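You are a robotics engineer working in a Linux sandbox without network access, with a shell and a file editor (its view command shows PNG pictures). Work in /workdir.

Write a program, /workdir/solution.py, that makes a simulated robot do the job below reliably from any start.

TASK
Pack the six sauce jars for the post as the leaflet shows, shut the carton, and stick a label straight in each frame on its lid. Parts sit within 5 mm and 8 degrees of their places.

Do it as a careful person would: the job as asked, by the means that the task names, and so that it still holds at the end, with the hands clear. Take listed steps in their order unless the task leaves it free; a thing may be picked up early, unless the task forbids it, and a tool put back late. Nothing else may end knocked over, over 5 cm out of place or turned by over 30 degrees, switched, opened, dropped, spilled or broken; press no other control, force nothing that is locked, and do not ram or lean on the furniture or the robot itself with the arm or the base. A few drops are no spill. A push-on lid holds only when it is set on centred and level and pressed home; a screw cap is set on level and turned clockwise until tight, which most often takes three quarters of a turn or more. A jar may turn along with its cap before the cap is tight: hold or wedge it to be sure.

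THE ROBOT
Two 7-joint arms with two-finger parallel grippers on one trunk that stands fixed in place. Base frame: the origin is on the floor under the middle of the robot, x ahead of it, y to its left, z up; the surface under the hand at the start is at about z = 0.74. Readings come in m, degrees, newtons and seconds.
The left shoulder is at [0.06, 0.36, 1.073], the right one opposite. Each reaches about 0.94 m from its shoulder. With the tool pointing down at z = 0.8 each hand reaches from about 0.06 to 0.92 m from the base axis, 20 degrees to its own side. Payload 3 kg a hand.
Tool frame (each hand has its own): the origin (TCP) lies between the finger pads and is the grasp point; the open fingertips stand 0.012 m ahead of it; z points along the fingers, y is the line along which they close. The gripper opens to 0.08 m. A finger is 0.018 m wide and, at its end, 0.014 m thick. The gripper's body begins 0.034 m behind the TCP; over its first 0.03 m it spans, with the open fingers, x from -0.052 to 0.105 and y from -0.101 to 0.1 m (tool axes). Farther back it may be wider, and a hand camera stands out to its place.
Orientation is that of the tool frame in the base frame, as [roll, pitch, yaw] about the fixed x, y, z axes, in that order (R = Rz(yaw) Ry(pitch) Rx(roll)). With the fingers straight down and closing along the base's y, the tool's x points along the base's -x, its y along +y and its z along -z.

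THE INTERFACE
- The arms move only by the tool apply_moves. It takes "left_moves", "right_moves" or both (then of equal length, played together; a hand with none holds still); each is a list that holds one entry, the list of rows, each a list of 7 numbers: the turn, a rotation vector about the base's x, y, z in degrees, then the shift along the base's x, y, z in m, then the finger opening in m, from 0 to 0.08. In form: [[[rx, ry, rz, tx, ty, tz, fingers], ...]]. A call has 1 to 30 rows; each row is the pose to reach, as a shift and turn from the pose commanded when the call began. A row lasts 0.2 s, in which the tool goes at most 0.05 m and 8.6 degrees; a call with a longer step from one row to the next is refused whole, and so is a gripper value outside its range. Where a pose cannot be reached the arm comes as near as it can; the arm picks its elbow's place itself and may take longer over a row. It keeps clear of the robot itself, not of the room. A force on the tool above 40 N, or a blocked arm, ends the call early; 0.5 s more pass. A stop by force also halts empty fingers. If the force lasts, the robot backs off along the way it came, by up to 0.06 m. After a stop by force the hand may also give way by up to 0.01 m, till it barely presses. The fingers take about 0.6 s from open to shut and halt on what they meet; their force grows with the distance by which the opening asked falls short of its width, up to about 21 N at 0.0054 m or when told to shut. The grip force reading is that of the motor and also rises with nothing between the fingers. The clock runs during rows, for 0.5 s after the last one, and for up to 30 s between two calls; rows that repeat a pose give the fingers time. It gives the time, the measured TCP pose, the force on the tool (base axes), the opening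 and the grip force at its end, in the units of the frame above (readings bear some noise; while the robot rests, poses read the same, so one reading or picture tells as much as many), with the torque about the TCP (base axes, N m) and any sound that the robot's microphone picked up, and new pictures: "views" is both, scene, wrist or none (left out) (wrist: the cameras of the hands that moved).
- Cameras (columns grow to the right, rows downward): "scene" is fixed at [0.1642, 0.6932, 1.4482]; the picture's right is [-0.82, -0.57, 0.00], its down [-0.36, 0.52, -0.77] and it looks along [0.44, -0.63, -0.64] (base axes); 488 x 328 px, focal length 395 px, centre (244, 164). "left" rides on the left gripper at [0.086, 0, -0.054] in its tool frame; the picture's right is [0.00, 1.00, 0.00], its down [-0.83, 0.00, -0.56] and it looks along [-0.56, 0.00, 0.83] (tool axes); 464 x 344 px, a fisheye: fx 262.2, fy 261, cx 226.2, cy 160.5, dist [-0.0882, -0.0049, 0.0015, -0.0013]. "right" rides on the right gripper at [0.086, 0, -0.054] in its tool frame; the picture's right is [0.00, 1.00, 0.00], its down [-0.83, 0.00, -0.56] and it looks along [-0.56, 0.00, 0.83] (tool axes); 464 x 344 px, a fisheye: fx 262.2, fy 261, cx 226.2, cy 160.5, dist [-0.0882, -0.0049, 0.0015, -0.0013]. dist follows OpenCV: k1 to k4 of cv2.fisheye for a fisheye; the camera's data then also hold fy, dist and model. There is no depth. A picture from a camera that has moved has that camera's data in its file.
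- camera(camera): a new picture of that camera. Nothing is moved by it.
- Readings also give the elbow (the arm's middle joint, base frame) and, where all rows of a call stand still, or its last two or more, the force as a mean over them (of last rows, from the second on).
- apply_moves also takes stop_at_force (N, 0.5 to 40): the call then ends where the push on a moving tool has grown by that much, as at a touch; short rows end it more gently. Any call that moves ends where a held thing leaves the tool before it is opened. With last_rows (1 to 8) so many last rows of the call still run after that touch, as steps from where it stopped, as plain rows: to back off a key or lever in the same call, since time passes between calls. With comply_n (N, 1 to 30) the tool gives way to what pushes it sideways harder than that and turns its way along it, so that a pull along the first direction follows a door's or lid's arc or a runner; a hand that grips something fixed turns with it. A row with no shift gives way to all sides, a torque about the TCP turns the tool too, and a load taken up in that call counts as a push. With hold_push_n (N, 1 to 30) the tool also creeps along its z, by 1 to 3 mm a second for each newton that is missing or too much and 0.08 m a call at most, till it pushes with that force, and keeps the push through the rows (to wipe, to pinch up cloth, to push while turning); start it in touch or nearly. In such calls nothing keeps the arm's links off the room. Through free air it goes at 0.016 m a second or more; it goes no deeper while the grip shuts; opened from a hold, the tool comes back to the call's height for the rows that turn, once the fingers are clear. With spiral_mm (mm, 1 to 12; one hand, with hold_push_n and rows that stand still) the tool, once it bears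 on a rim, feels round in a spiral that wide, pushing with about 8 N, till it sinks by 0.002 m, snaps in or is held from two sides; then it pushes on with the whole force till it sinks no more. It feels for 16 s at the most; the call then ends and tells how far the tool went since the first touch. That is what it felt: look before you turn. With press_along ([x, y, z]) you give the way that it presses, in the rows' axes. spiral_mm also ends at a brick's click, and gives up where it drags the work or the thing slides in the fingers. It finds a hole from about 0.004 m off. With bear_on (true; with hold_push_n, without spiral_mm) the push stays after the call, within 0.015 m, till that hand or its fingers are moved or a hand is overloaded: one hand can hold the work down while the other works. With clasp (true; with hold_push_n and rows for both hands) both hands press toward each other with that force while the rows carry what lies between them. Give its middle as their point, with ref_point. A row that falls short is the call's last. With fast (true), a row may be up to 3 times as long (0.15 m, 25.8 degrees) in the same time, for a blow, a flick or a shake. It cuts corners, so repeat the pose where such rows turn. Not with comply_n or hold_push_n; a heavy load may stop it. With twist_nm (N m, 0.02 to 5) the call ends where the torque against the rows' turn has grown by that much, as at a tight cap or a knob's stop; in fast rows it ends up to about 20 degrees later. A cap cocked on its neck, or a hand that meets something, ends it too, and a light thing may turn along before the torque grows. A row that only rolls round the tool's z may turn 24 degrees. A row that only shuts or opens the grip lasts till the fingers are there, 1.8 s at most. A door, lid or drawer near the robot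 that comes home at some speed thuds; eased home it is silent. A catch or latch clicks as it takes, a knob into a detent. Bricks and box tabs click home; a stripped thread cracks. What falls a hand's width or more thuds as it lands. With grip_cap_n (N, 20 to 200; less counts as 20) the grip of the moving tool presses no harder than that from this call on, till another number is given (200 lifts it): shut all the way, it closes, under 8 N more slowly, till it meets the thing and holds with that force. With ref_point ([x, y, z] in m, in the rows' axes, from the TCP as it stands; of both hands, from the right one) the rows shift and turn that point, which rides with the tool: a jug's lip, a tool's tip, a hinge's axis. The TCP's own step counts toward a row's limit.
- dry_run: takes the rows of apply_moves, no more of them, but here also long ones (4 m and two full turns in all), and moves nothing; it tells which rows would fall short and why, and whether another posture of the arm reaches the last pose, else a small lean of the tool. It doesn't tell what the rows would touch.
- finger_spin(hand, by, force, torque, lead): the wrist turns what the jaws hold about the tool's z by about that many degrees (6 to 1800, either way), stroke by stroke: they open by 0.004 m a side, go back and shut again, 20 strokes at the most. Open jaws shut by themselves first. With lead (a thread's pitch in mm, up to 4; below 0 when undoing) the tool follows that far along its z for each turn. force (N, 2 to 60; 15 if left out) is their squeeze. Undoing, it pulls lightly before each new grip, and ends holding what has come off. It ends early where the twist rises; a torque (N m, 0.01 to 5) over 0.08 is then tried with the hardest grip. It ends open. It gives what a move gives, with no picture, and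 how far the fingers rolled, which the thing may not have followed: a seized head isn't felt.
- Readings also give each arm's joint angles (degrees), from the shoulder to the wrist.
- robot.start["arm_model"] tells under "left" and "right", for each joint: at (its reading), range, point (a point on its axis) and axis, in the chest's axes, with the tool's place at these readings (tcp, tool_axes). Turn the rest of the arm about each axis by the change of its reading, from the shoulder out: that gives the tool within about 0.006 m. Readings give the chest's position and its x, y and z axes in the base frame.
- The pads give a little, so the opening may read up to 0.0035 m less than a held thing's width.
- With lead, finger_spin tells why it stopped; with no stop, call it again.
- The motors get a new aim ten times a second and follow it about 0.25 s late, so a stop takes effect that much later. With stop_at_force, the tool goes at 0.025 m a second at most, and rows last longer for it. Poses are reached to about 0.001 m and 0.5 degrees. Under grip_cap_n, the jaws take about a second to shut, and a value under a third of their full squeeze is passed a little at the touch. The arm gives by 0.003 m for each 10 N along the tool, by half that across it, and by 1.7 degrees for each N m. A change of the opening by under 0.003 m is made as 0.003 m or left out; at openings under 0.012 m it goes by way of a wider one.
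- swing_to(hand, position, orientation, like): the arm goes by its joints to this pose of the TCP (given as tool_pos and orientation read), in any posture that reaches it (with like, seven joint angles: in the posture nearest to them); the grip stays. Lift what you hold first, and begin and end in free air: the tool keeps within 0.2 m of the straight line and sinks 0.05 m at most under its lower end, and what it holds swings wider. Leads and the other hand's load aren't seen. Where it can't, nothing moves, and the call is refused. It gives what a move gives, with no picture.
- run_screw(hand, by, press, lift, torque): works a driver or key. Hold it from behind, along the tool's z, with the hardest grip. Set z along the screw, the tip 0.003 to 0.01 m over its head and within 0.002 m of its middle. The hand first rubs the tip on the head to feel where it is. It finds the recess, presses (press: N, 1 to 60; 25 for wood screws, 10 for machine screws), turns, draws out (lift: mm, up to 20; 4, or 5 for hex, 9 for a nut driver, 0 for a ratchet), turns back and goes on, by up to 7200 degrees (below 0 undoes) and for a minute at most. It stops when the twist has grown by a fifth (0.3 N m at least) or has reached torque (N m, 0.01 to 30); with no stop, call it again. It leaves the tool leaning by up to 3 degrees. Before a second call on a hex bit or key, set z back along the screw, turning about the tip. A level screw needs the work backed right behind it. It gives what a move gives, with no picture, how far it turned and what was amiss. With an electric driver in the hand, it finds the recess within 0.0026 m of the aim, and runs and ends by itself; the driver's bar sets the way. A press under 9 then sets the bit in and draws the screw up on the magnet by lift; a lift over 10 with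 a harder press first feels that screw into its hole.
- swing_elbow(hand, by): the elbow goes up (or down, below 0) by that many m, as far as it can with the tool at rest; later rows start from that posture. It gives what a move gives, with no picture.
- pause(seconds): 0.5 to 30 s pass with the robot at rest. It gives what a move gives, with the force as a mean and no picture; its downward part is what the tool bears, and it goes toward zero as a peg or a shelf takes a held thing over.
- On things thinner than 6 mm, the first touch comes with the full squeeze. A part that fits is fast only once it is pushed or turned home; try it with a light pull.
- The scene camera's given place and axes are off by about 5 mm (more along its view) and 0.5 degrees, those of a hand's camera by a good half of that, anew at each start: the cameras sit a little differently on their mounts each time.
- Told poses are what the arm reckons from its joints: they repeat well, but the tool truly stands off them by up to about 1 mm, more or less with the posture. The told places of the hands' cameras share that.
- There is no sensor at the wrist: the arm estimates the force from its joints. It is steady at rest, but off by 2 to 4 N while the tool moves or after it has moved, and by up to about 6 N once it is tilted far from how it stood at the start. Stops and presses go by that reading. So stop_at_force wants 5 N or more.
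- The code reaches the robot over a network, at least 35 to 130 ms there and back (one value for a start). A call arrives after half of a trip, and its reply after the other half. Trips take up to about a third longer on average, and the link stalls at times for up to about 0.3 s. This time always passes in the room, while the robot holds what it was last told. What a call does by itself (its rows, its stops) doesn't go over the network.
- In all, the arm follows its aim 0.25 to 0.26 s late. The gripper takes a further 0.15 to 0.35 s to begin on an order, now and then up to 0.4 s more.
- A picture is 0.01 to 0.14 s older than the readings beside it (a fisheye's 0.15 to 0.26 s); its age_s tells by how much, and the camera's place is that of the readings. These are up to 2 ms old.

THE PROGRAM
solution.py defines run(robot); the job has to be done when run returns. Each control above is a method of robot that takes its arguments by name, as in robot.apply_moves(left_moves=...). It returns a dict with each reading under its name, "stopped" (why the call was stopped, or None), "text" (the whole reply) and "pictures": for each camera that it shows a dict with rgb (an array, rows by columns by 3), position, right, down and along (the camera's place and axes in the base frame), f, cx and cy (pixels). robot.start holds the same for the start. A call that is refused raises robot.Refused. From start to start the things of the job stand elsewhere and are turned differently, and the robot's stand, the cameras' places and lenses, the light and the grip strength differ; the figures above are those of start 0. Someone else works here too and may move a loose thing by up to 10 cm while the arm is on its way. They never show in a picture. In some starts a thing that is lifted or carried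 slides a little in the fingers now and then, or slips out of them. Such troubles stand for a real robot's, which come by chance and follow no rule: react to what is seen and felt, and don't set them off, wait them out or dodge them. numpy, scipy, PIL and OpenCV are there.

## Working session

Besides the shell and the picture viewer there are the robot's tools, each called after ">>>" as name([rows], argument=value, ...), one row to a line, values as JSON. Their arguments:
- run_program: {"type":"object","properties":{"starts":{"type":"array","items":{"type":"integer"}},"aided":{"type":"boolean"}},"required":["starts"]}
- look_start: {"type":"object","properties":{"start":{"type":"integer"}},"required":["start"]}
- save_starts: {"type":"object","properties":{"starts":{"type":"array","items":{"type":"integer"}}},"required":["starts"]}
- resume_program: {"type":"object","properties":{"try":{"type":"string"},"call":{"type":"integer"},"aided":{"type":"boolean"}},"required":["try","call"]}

Start 0 reads:
t: 0.0
left_tool_pos: [0.5806, 0.1134, 1.0845]
left_orientation: [-180.0, 0.0, -179.8]
left_wrist_force: [0.0, 0.0, 0.0]
left_wrist_torque: [0.0, 0.0, 0.0]
left_opening: 0.0799
left_gripper_force: 0.0
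left_joint angles: [20.7, 4.3, 4.8, 111.1, -0.4, 64.5, 25.8]
left_elbow: [0.1559, 0.316, 1.382]
right_tool_pos: [0.5071, -0.3388, 0.9861]
right_orientation: [180.0, 0.1, -179.9]
right_wrist_force: [0.0, 0.0, 0.0]
right_wrist_torque: [0.0, 0.0, 0.0]
right_opening: 0.0799
right_gripper_force: 0.0
right_joint angles: [0.5, -10.3, 2.2, 144.0, 0.5, 46.2, 2.3]
right_elbow: [0.085, -0.3569, 1.3992]
chest position: [-0.0002, 0.0001, 1.0731]
chest axes: [[1.0, 0.0004, 0.0], [-0.0004, 1.0, 0.0], [0.0, 0.0, 1.0]]
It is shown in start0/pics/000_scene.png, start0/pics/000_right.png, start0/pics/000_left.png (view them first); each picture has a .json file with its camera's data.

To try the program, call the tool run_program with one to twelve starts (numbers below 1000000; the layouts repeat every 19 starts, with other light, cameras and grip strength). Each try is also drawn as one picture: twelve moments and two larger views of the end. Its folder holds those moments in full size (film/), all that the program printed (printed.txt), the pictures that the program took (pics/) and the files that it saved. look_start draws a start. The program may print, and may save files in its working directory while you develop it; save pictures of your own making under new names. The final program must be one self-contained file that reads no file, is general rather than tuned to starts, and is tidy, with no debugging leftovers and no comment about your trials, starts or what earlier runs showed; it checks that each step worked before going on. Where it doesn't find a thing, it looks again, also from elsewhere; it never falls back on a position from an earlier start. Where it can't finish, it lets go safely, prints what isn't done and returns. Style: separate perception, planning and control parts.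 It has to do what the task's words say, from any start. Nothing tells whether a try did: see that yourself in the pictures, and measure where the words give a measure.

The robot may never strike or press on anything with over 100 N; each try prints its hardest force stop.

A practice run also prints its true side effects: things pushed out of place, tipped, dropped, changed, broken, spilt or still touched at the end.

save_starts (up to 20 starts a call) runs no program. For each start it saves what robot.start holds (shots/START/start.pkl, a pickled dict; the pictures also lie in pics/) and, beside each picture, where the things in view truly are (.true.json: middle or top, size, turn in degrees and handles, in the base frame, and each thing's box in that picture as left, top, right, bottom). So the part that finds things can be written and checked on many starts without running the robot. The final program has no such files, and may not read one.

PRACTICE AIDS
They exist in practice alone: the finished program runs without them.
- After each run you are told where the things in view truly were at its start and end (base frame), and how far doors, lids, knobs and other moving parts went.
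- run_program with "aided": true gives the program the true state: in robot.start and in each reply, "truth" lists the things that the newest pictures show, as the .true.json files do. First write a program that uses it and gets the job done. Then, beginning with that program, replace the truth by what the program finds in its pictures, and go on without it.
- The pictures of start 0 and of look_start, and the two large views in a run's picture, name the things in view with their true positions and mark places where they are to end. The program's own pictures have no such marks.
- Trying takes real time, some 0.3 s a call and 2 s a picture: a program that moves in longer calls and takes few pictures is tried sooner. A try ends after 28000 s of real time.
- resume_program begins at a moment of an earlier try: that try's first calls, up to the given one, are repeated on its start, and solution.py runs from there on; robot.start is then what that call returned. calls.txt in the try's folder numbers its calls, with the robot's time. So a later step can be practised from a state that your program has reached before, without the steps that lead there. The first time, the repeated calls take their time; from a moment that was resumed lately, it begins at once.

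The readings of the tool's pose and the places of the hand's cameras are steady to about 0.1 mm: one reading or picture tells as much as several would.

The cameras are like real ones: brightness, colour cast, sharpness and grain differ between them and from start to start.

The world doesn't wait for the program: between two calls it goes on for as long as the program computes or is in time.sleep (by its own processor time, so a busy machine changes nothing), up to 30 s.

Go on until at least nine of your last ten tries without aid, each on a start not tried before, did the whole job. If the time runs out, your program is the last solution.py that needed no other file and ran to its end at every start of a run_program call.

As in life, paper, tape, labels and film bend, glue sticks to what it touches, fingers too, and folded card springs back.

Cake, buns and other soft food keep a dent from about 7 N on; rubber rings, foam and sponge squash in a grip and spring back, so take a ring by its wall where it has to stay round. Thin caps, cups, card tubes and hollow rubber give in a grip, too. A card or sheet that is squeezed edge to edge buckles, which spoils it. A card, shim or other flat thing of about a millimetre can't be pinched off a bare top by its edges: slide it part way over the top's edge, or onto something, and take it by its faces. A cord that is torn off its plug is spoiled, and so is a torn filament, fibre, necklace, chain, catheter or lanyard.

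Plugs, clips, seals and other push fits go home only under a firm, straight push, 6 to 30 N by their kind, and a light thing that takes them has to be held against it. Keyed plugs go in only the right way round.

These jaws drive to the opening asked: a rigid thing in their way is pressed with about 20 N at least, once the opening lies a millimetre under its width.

```bash
cd /workdir; ls -laR . | head -50; cat start0/pics/*.json; nproc; free -g; python3 -c "import cv2, scipy, numpy; print(cv2.__version__, scipy.__version__, numpy.__version__)"
```

```text
.:
total 16
drwxr-xr-x  4 agent agent 4096 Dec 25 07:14 .
drwxr-xr-x 22 root  root  4096 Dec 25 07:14 ..
drwxr-xr-x  2 agent agent 4096 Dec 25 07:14 pics
drwxr-xr-x  3 agent agent 4096 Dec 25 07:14 start0

./pics:
total 8
drwxr-xr-x 2 agent agent 4096 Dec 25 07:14 .
drwxr-xr-x 4 agent agent 4096 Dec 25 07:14 ..

./start0:
total 12
drwxr-xr-x 3 agent agent 4096 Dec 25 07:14 .
drwxr-xr-x 4 agent agent 4096 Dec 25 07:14 ..
drwxr-xr-x 2 agent agent 4096 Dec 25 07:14 pics

./start0/pics:
total 756
drwxr-xr-x 2 agent agent   4096 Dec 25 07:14 .
drwxr-xr-x 3 agent agent   4096 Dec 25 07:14 ..
-rw-r--r-- 1 agent agent    272 Jan  1  1970 000_left.json
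-rw-r--r-- 1 agent agent 248419 Jan  1  1970 000_left.png
-rw-r--r-- 1 agent agent    274 Jan  1  1970 000_right.json
-rw-r--r-- 1 agent agent 255353 Jan  1  1970 000_right.png
-rw-r--r-- 1 agent agent    199 Jan  1  1970 000_scene.json
-rw-r--r-- 1 agent agent 242660 Jan  1  1970 000_scene.png
{"position": [0.494, 0.1131, 1.1395], "right": [-0.0039, 1.0, 0.0006], "down": [0.8258, 0.0028, 0.5639], "along": [0.5639, 0.0027, -0.8259], "f": 262.2, "cx": 226.2, "cy": 160.5, "fy": 261.0, "dist": [-0.0882, -0.0049, 0.0015, -0.0013], "model": "fisheye", "age_s": 0.248}{"position": [0.4214, -0.3385, 1.0393], "right": [-0.0018, 1.0, 0.0007], "down": [0.8253, 0.0011, 0.5647], "along": [0.5647, 0.0016, -0.8253], "f": 262.2, "cx": 226.2, "cy": 160.5, "fy": 261.0, "dist": [-0.0882, -0.0049, 0.0015, -0.0013], "model": "fisheye", "age_s": 0.163}{"position": [0.1642, 0.6932, 1.4482], "right": [-0.8222, -0.5692, 0.0], "down": [-0.3622, 0.5231, -0.7715], "along": [0.4391, -0.6343, -0.6363], "f": 395.4, "cx": 244.0, "cy": 164.0, "age_s": 0.048}2
               total        used        free      shared  buff/cache   available
Mem:               3           0           3           0           0           3
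Swap:              0           0           0
4.12.0 1.16.1 2.3.5
```

View /workdir/start0/pics/000_scene.png

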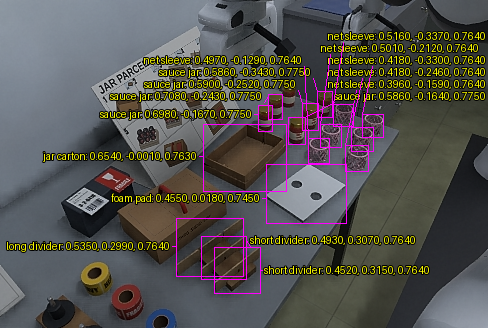

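View /workdir/start0/pics/000_right.png

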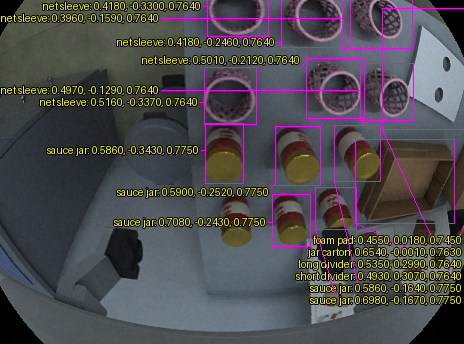

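View /workdir/start0/pics/000_left.png

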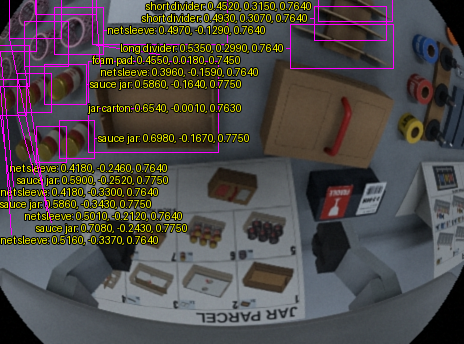

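>>> save_starts(starts=[0,1,2,3,4,5,6,7,8,9,10,11,12,13,14,15,16,17,18])

```text
shots/0: start.pkl, pics/000_scene.true.json, pics/000_right.true.json, pics/000_left.true.json
shots/1: start.pkl, pics/000_scene.true.json, pics/000_right.true.json, pics/000_left.true.json
shots/2: start.pkl, pics/000_scene.true.json, pics/000_right.true.json, pics/000_left.true.json
shots/3: start.pkl, pics/000_scene.true.json, pics/000_right.true.json, pics/000_left.true.json
shots/4: start.pkl, pics/000_scene.true.json, pics/000_right.true.json, pics/000_left.true.json
shots/5: start.pkl, pics/000_scene.true.json, pics/000_right.true.json, pics/000_left.true.json
shots/6: start.pkl, pics/000_scene.true.json, pics/000_right.true.json, pics/000_left.true.json
shots/7: start.pkl, pics/000_scene.true.json, pics/000_right.true.json, pics/000_left.true.json
shots/8: start.pkl, pics/000_scene.true.json, pics/000_right.true.json, pics/000_left.true.json
shots/9: start.pkl, pics/000_scene.true.json, pics/000_right.true.json, pics/000_left.true.json
shots/10: start.pkl, pics/000_scene.true.json, pics/000_right.true.json, pics/000_left.true.json
shots/11: start.pkl, pics/000_scene.true.json, pics/000_right.true.json, pics/000_left.true.json
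shots/12: start.pkl, pics/000_scene.true.json, pics/000_right.true.json, pics/000_left.true.json
shots/13: start.pkl, pics/000_scene.true.json, pics/000_right.true.json, pics/000_left.true.json
shots/14: start.pkl, pics/000_scene.true.json, pics/000_right.true.json, pics/000_left.true.json
shots/15: start.pkl, pics/000_scene.true.json, pics/000_right.true.json, pics/000_left.true.json
shots/16: start.pkl, pics/000_scene.true.json, pics/000_right.true.json, pics/000_left.true.json
shots/17: start.pkl, pics/000_scene.true.json, pics/000_right.true.json, pics/000_left.true.json
shots/18: start.pkl, pics/000_scene.true.json, pics/000_right.true.json, pics/000_left.true.json
```

```bash
cd /workdir; ls shots/0/pics; for c in scene left right; do echo $c; cat shots/0/pics/000_$c.true.json; echo; done; python3 -c "
import pickle
s=pickle.load(open('shots/0/start.pkl','rb'))
for k,v in s.items():
    if k=='pictures':
        for c,p in v.items(): print(c,{a:(b if a!='rgb' else b.shape) for a,b in p.items()})
    else: print(k,':',v)
"
```

```text
000_left.json
000_left.png
000_left.true.json
000_right.json
000_right.png
000_right.true.json
000_scene.json
000_scene.png
000_scene.true.json
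scene
{"time_s": 0.0, "things": [{"name": "jar carton", "centre": [0.654, -0.001, 0.763], "size": [0.2, 0.138, 0.046], "yaw": -90.0, "tilt": 0, "foot_top_z": [0.74, 0.786], "box": [203, 124, 286, 191]}, {"name": "foam pad", "centre": [0.455, 0.018, 0.745], "size": [0.172, 0.12, 0.01], "yaw": -100.0, "tilt": 0, "foot_top_z": [0.74, 0.75], "box": [266, 164, 346, 223]}, {"name": "long divider", "centre": [0.535, 0.299, 0.764], "size": [0.184, 0.003, 0.034], "yaw": -101.0, "tilt": 0, "foot_top_z": [0.747, 0.781], "box": [176, 218, 243, 276]}, {"name": "short divider", "centre": [0.493, 0.307, 0.764], "size": [0.122, 0.003, 0.034], "yaw": -101.0, "tilt": 0, "foot_top_z": [0.747, 0.781], "box": [201, 236, 246, 279]}, {"name": "short divider", "centre": [0.452, 0.315, 0.764], "size": [0.122, 0.003, 0.034], "yaw": -101.0, "tilt": 0, "foot_top_z": [0.747, 0.781], "box": [214, 247, 260, 293]}, {"name": "net sleeve", "centre": [0.396, -0.159, 0.764], "size": [0.053, 0.053, 0.048], "yaw": 85.0, "tilt": 0, "foot_top_z": [0.74, 0.788], "box": [345, 145, 368, 171]}, {"name": "sauce jar", "centre": [0.586, -0.164, 0.775], "size": [0.044, 0.044, 0.07], "yaw": -130.0, "tilt": 0, "foot_top_z": [0.74, 0.81], "box": [288, 117, 305, 144]}, {"name": "net sleeve", "centre": [0.418, -0.246, 0.764], "size": [0.053, 0.053, 0.048], "yaw": 107.0, "tilt": 0, "foot_top_z": [0.74, 0.788], "box": [351, 127, 373, 151]}, {"name": "sauce jar", "centre": [0.59, -0.252, 0.775], "size": [0.044, 0.044, 0.07], "yaw": -111.0, "tilt": 0, "foot_top_z": [0.74, 0.81], "box": [302, 103, 318, 130]}, {"name": "net sleeve", "centre": [0.418, -0.33, 0.764], "size": [0.053, 0.053, 0.048], "yaw": 124.0, "tilt": 0, "foot_top_z": [0.74, 0.788], "box": [362, 114, 383, 137]}, {"name": "sauce jar", "centre": [0.586, -0.343, 0.775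], "size": [0.044, 0.044, 0.07], "yaw": -97.0, "tilt": 0, "foot_top_z": [0.74, 0.81], "box": [317, 91, 332, 117]}, {"name": "net sleeve", "centre": [0.497, -0.129, 0.764], "size": [0.053, 0.053, 0.048], "yaw": 118.0, "tilt": 0, "foot_top_z": [0.74, 0.788], "box": [308, 138, 329, 163]}, {"name": "sauce jar", "centre": [0.698, -0.167, 0.775], "size": [0.044, 0.044, 0.07], "yaw": -67.0, "tilt": 0, "foot_top_z": [0.74, 0.81], "box": [258, 105, 272, 131]}, {"name": "net sleeve", "centre": [0.501, -0.212, 0.764], "size": [0.053, 0.053, 0.048], "yaw": 170.0, "tilt": 0, "foot_top_z": [0.74, 0.788], "box": [320, 124, 341, 147]}, {"name": "sauce jar", "centre": [0.708, -0.243, 0.775], "size": [0.044, 0.044, 0.07], "yaw": -36.0, "tilt": 0, "foot_top_z": [0.74, 0.81], "box": [268, 94, 282, 119]}, {"name": "net sleeve", "centre": [0.516, -0.337, 0.764], "size": [0.053, 0.053, 0.048], "yaw": -172.0, "tilt": 0, "foot_top_z": [0.74, 0.788], "box": [333, 104, 353, 126]}]}
left
{"time_s": 0.0, "things": [{"name": "jar carton", "centre": [0.654, -0.001, 0.763], "size": [0.2, 0.138, 0.046], "yaw": -90.0, "tilt": 0, "foot_top_z": [0.74, 0.786], "box": [88, 61, 218, 152]}, {"name": "foam pad", "centre": [0.455, 0.018, 0.745], "size": [0.172, 0.12, 0.01], "yaw": -100.0, "tilt": 0, "foot_top_z": [0.74, 0.75], "box": [92, -54, 227, 44]}, {"name": "long divider", "centre": [0.535, 0.299, 0.764], "size": [0.184, 0.003, 0.034], "yaw": -101.0, "tilt": 0, "foot_top_z": [0.747, 0.781], "box": [290, 24, 393, 68]}, {"name": "short divider", "centre": [0.493, 0.307, 0.764], "size": [0.122, 0.003, 0.034], "yaw": -101.0, "tilt": 0, "foot_top_z": [0.747, 0.781], "box": [314, 6, 386, 40]}, {"name": "short divider", "centre": [0.452, 0.315, 0.764], "size": [0.122, 0.003, 0.034], "yaw": -101.0, "tilt": 0, "foot_top_z":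 [0.747, 0.781], "box": [318, -17, 392, 21]}, {"name": "net sleeve", "centre": [0.396, -0.159, 0.764], "size": [0.053, 0.053, 0.048], "yaw": 85.0, "tilt": 0, "foot_top_z": [0.74, 0.788], "box": [35, -43, 96, 14]}, {"name": "sauce jar", "centre": [0.586, -0.164, 0.775], "size": [0.044, 0.044, 0.07], "yaw": -130.0, "tilt": 0, "foot_top_z": [0.74, 0.81], "box": [44, 64, 86, 104]}, {"name": "net sleeve", "centre": [0.418, -0.246, 0.764], "size": [0.053, 0.053, 0.048], "yaw": 107.0, "tilt": 0, "foot_top_z": [0.74, 0.788], "box": [9, -18, 61, 38]}, {"name": "sauce jar", "centre": [0.59, -0.252, 0.775], "size": [0.044, 0.044, 0.07], "yaw": -111.0, "tilt": 0, "foot_top_z": [0.74, 0.81], "box": [17, 73, 51, 112]}, {"name": "net sleeve", "centre": [0.418, -0.33, 0.764], "size": [0.053, 0.053, 0.048], "yaw": 124.0, "tilt": 0, "foot_top_z": [0.74, 0.788], "box": [-10, -4, 36, 51]}, {"name": "sauce jar", "centre": [0.586, -0.343, 0.775], "size": [0.044, 0.044, 0.07], "yaw": -97.0, "tilt": 0, "foot_top_z": [0.74, 0.81], "box": [-4, 79, 26, 115]}, {"name": "net sleeve", "centre": [0.497, -0.129, 0.764], "size": [0.053, 0.053, 0.048], "yaw": 118.0, "tilt": 0, "foot_top_z": [0.74, 0.788], "box": [54, 7, 103, 54]}, {"name": "sauce jar", "centre": [0.698, -0.167, 0.775], "size": [0.044, 0.044, 0.07], "yaw": -67.0, "tilt": 0, "foot_top_z": [0.74, 0.81], "box": [59, 120, 94, 158]}, {"name": "net sleeve", "centre": [0.501, -0.212, 0.764], "size": [0.053, 0.053, 0.048], "yaw": 170.0, "tilt": 0, "foot_top_z": [0.74, 0.788], "box": [24, 21, 68, 66]}, {"name": "sauce jar", "centre": [0.708, -0.243, 0.775], "size": [0.044, 0.044, 0.07], "yaw": -36.0, "tilt": 0, "foot_top_z": [0.74, 0.81], "box": [36, 126, 66, 162]}, {"name": "net sleeve", "centre": [0.516, -0.337, 0.764], "size": [0.053, 0.053, 0.048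], "yaw": -172.0, "tilt": 0, "foot_top_z": [0.74, 0.788], "box": [-6, 45, 29, 86]}]}
right
{"time_s": 0.0, "things": [{"name": "jar carton", "centre": [0.654, -0.001, 0.763], "size": [0.2, 0.138, 0.046], "yaw": -90.0, "tilt": 0, "foot_top_z": [0.74, 0.786], "box": [355, 139, 454, 223]}, {"name": "foam pad", "centre": [0.455, 0.018, 0.745], "size": [0.172, 0.12, 0.01], "yaw": -100.0, "tilt": 0, "foot_top_z": [0.74, 0.75], "box": [382, 8, 478, 129]}, {"name": "long divider", "centre": [0.535, 0.299, 0.764], "size": [0.184, 0.003, 0.034], "yaw": -101.0, "tilt": 0, "foot_top_z": [0.747, 0.781], "box": [474, 122, 487, 137]}, {"name": "short divider", "centre": [0.493, 0.307, 0.764], "size": [0.122, 0.003, 0.034], "yaw": -101.0, "tilt": 0, "foot_top_z": [0.747, 0.781], "box": [482, 110, 484, 114]}, {"name": "short divider", "centre": [0.452, 0.315, 0.764], "size": [0.122, 0.003, 0.034], "yaw": -101.0, "tilt": 0, "foot_top_z": [0.747, 0.781]}, {"name": "net sleeve", "centre": [0.396, -0.159, 0.764], "size": [0.053, 0.053, 0.048], "yaw": 85.0, "tilt": 0, "foot_top_z": [0.74, 0.788], "box": [342, -17, 412, 48]}, {"name": "sauce jar", "centre": [0.586, -0.164, 0.775], "size": [0.044, 0.044, 0.07], "yaw": -130.0, "tilt": 0, "foot_top_z": [0.74, 0.81], "box": [334, 125, 380, 181]}, {"name": "net sleeve", "centre": [0.418, -0.246, 0.764], "size": [0.053, 0.053, 0.048], "yaw": 107.0, "tilt": 0, "foot_top_z": [0.74, 0.788], "box": [281, -11, 350, 47]}, {"name": "sauce jar", "centre": [0.59, -0.252, 0.775], "size": [0.044, 0.044, 0.07], "yaw": -111.0, "tilt": 0, "foot_top_z": [0.74, 0.81], "box": [275, 126, 320, 185]}, {"name": "net sleeve", "centre": [0.418, -0.33, 0.764], "size": [0.053, 0.053, 0.048], "yaw": 124.0, "tilt": 0, "foot_top_z": [0.74, 0.788], "box": [207, -14, 268, 36]},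 {"name": "sauce jar", "centre": [0.586, -0.343, 0.775], "size": [0.044, 0.044, 0.07], "yaw": -97.0, "tilt": 0, "foot_top_z": [0.74, 0.81], "box": [205, 123, 243, 183]}, {"name": "net sleeve", "centre": [0.497, -0.129, 0.764], "size": [0.053, 0.053, 0.048], "yaw": 118.0, "tilt": 0, "foot_top_z": [0.74, 0.788], "box": [360, 63, 413, 120]}, {"name": "sauce jar", "centre": [0.698, -0.167, 0.775], "size": [0.044, 0.044, 0.07], "yaw": -67.0, "tilt": 0, "foot_top_z": [0.74, 0.81], "box": [315, 187, 356, 229]}, {"name": "net sleeve", "centre": [0.501, -0.212, 0.764], "size": [0.053, 0.053, 0.048], "yaw": 170.0, "tilt": 0, "foot_top_z": [0.74, 0.788], "box": [306, 58, 364, 118]}, {"name": "sauce jar", "centre": [0.708, -0.243, 0.775], "size": [0.044, 0.044, 0.07], "yaw": -36.0, "tilt": 0, "foot_top_z": [0.74, 0.81], "box": [272, 194, 310, 246]}, {"name": "net sleeve", "centre": [0.516, -0.337, 0.764], "size": [0.053, 0.053, 0.048], "yaw": -172.0, "tilt": 0, "foot_top_z": [0.74, 0.788], "box": [204, 67, 256, 124]}]}
stopped : None
text : t: 0.0
left_tool_pos: [0.5806, 0.1134, 1.0845]
left_orientation: [-180.0, 0.0, -179.8]
left_wrist_force: [0.0, 0.0, 0.0]
left_wrist_torque: [0.0, 0.0, 0.0]
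left_opening: 0.0799
left_gripper_force: 0.0
left_joint angles: [20.7, 4.3, 4.8, 111.1, -0.4, 64.5, 25.8]
left_elbow: [0.1559, 0.316, 1.382]
right_tool_pos: [0.5071, -0.3388, 0.9861]
right_orientation: [180.0, 0.1, -179.9]
right_wrist_force: [0.0, 0.0, 0.0]
right_wrist_torque: [0.0, 0.0, 0.0]
right_opening: 0.0799
right_gripper_force: 0.0
right_joint angles: [0.5, -10.3, 2.2, 144.0, 0.5, 46.2, 2.3]
right_elbow: [0.085, -0.3569, 1.3992]
chest position: [-0.0002, 0.0001, 1.0731]
chest axes: [[1.0, 0.0004, 0.0], [-0.0004, 1.0, 0.0], [0.0, 0.0, 1.0]]
t : 0.0
left_tool_pos : [0.5806, 0.1134, 1.0845]
left_orientation : [-180.0, 0.0, -179.8]
left_wrist_force : [0.0, 0.0, 0.0]
left_wrist_torque : [0.0, 0.0, 0.0]
left_opening : 0.0799
left_gripper_force : 0.0
left_joint angles : [20.7, 4.3, 4.8, 111.1, -0.4, 64.5, 25.8]
left_elbow : [0.1559, 0.316, 1.382]
right_tool_pos : [0.5071, -0.3388, 0.9861]
right_orientation : [180.0, 0.1, -179.9]
right_wrist_force : [0.0, 0.0, 0.0]
right_wrist_torque : [0.0, 0.0, 0.0]
right_opening : 0.0799
right_gripper_force : 0.0
right_joint angles : [0.5, -10.3, 2.2, 144.0, 0.5, 46.2, 2.3]
right_elbow : [0.085, -0.3569, 1.3992]
chest position : [-0.0002, 0.0001, 1.0731]
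chest axes : [[1.0, 0.0004, 0.0], [-0.0004, 1.0, 0.0], [0.0, 0.0, 1.0]]
scene {'position': array([0.1642, 0.6932, 1.4482]), 'right': array([-0.8222, -0.5692,  0.    ]), 'down': array([-0.3622,  0.5231, -0.7715]), 'along': array([ 0.4391, -0.6343, -0.6363]), 'f': 395.4, 'cx': 244.0, 'cy': 164.0, 'age_s': 0.048, 'rgb': (328, 488, 3)}
right {'position': array([ 0.4214, -0.3385,  1.0393]), 'right': array([-1.8e-03,  1.0e+00,  7.0e-04]), 'down': array([0.8253, 0.0011, 0.5647]), 'along': array([ 0.5647,  0.0016, -0.8253]), 'f': 262.2, 'cx': 226.2, 'cy': 160.5, 'fy': 261.0, 'dist': array([-0.0882, -0.0049,  0.0015, -0.0013]), 'model': 'fisheye', 'age_s': 0.163, 'rgb': (344, 464, 3)}
left {'position': array([0.494 , 0.1131, 1.1395]), 'right': array([-3.9e-03,  1.0e+00,  6.0e-04]), 'down': array([0.8258, 0.0028, 0.5639]), 'along': array([ 0.5639,  0.0027, -0.8259]), 'f': 262.2, 'cx': 226.2, 'cy': 160.5, 'fy': 261.0, 'dist': array([-0.0882, -0.0049,  0.0015, -0.0013]), 'model': 'fisheye', 'age_s': 0.248, 'rgb': (344, 464, 3)}
arm_model : {'left': {'at': [20.69, 4.33, 4.81, 111.13, -0.41, 64.5, 25.82], 'range': [[-164.0, 164.0], [-99.0, 99.0], [-164.0, 164.0], [6.0, 174.0], [-164.0, 164.0], [-33.0, 179.0], [-209.0, 119.0]], 'point': [[0.06, 0.36, 0.0], [0.06, 0.36, 0.0], [0.0823, 0.3516, 0.3151], [0.1566, 0.3161, 0.3089], [0.5013, 0.1511, 0.2184], [0.5013, 0.1511, 0.2184], [0.5807, 0.113, 0.1114]], 'axis': [[0.0, 0.0, -1.0], [0.3533, 0.9355, 0.0], [-0.0706, 0.0267, -0.9971], [0.4304, 0.9026, -0.0063], [-0.8139, 0.3911, 0.4297], [0.4331, 0.9013, 0.0001], [-0.0008, 0.0003, 1.0]], 'slides': [False, False, False, False, False, False, False], 'tcp': [0.5808, 0.1129, 0.0114], 'tool_axes': [[-1.0, -0.0027, -0.0008], [-0.0027, 1.0, -0.0003], [0.0008, -0.0003, -1.0]]}, 'right': {'at': [0.52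, -10.3, 2.17, 144.02, 0.54, 46.18, 2.25], 'range': [[-164.0, 164.0], [-99.0, 99.0], [-164.0, 164.0], [6.0, 174.0], [-164.0, 164.0], [-33.0, 179.0], [-209.0, 119.0]], 'point': [[0.06, -0.36, 0.0], [0.06, -0.36, 0.0], [0.0035, -0.3605, 0.3109], [0.0846, -0.3567, 0.3256], [0.4188, -0.3425, 0.1199], [0.4188, -0.3425, 0.1199], [0.5069, -0.339, 0.013]], 'axis': [[0.0, 0.0, 1.0], [-0.0091, 1.0, 0.0], [-0.1789, -0.0016, 0.9839], [-0.0464, 0.9989, -0.0068], [0.7222, 0.0289, -0.6911], [-0.0399, 0.9992, 0.0], [0.0017, 0.0001, -1.0]], 'slides': [False, False, False, False, False, False, False], 'tcp': [0.5071, -0.339, -0.087], 'tool_axes': [[-1.0, -0.0006, -0.0017], [-0.0006, 1.0, 0.0001], [0.0017, 0.0001, -1.0]]}}
```

```bash
cd /workdir; mkdir -p tmp; python3 -c "
import cv2
for c in ['scene','left','right']:
    im=cv2.imread(f'shots/0/pics/000_{c}.png')
    if c!='scene': im=im[::-1,::-1]
    cv2.imwrite(f'tmp/s0_{c}.png',cv2.resize(im,None,fx=3,fy=3,interpolation=cv2.INTER_CUBIC))
"
```

```text
(no output)
```

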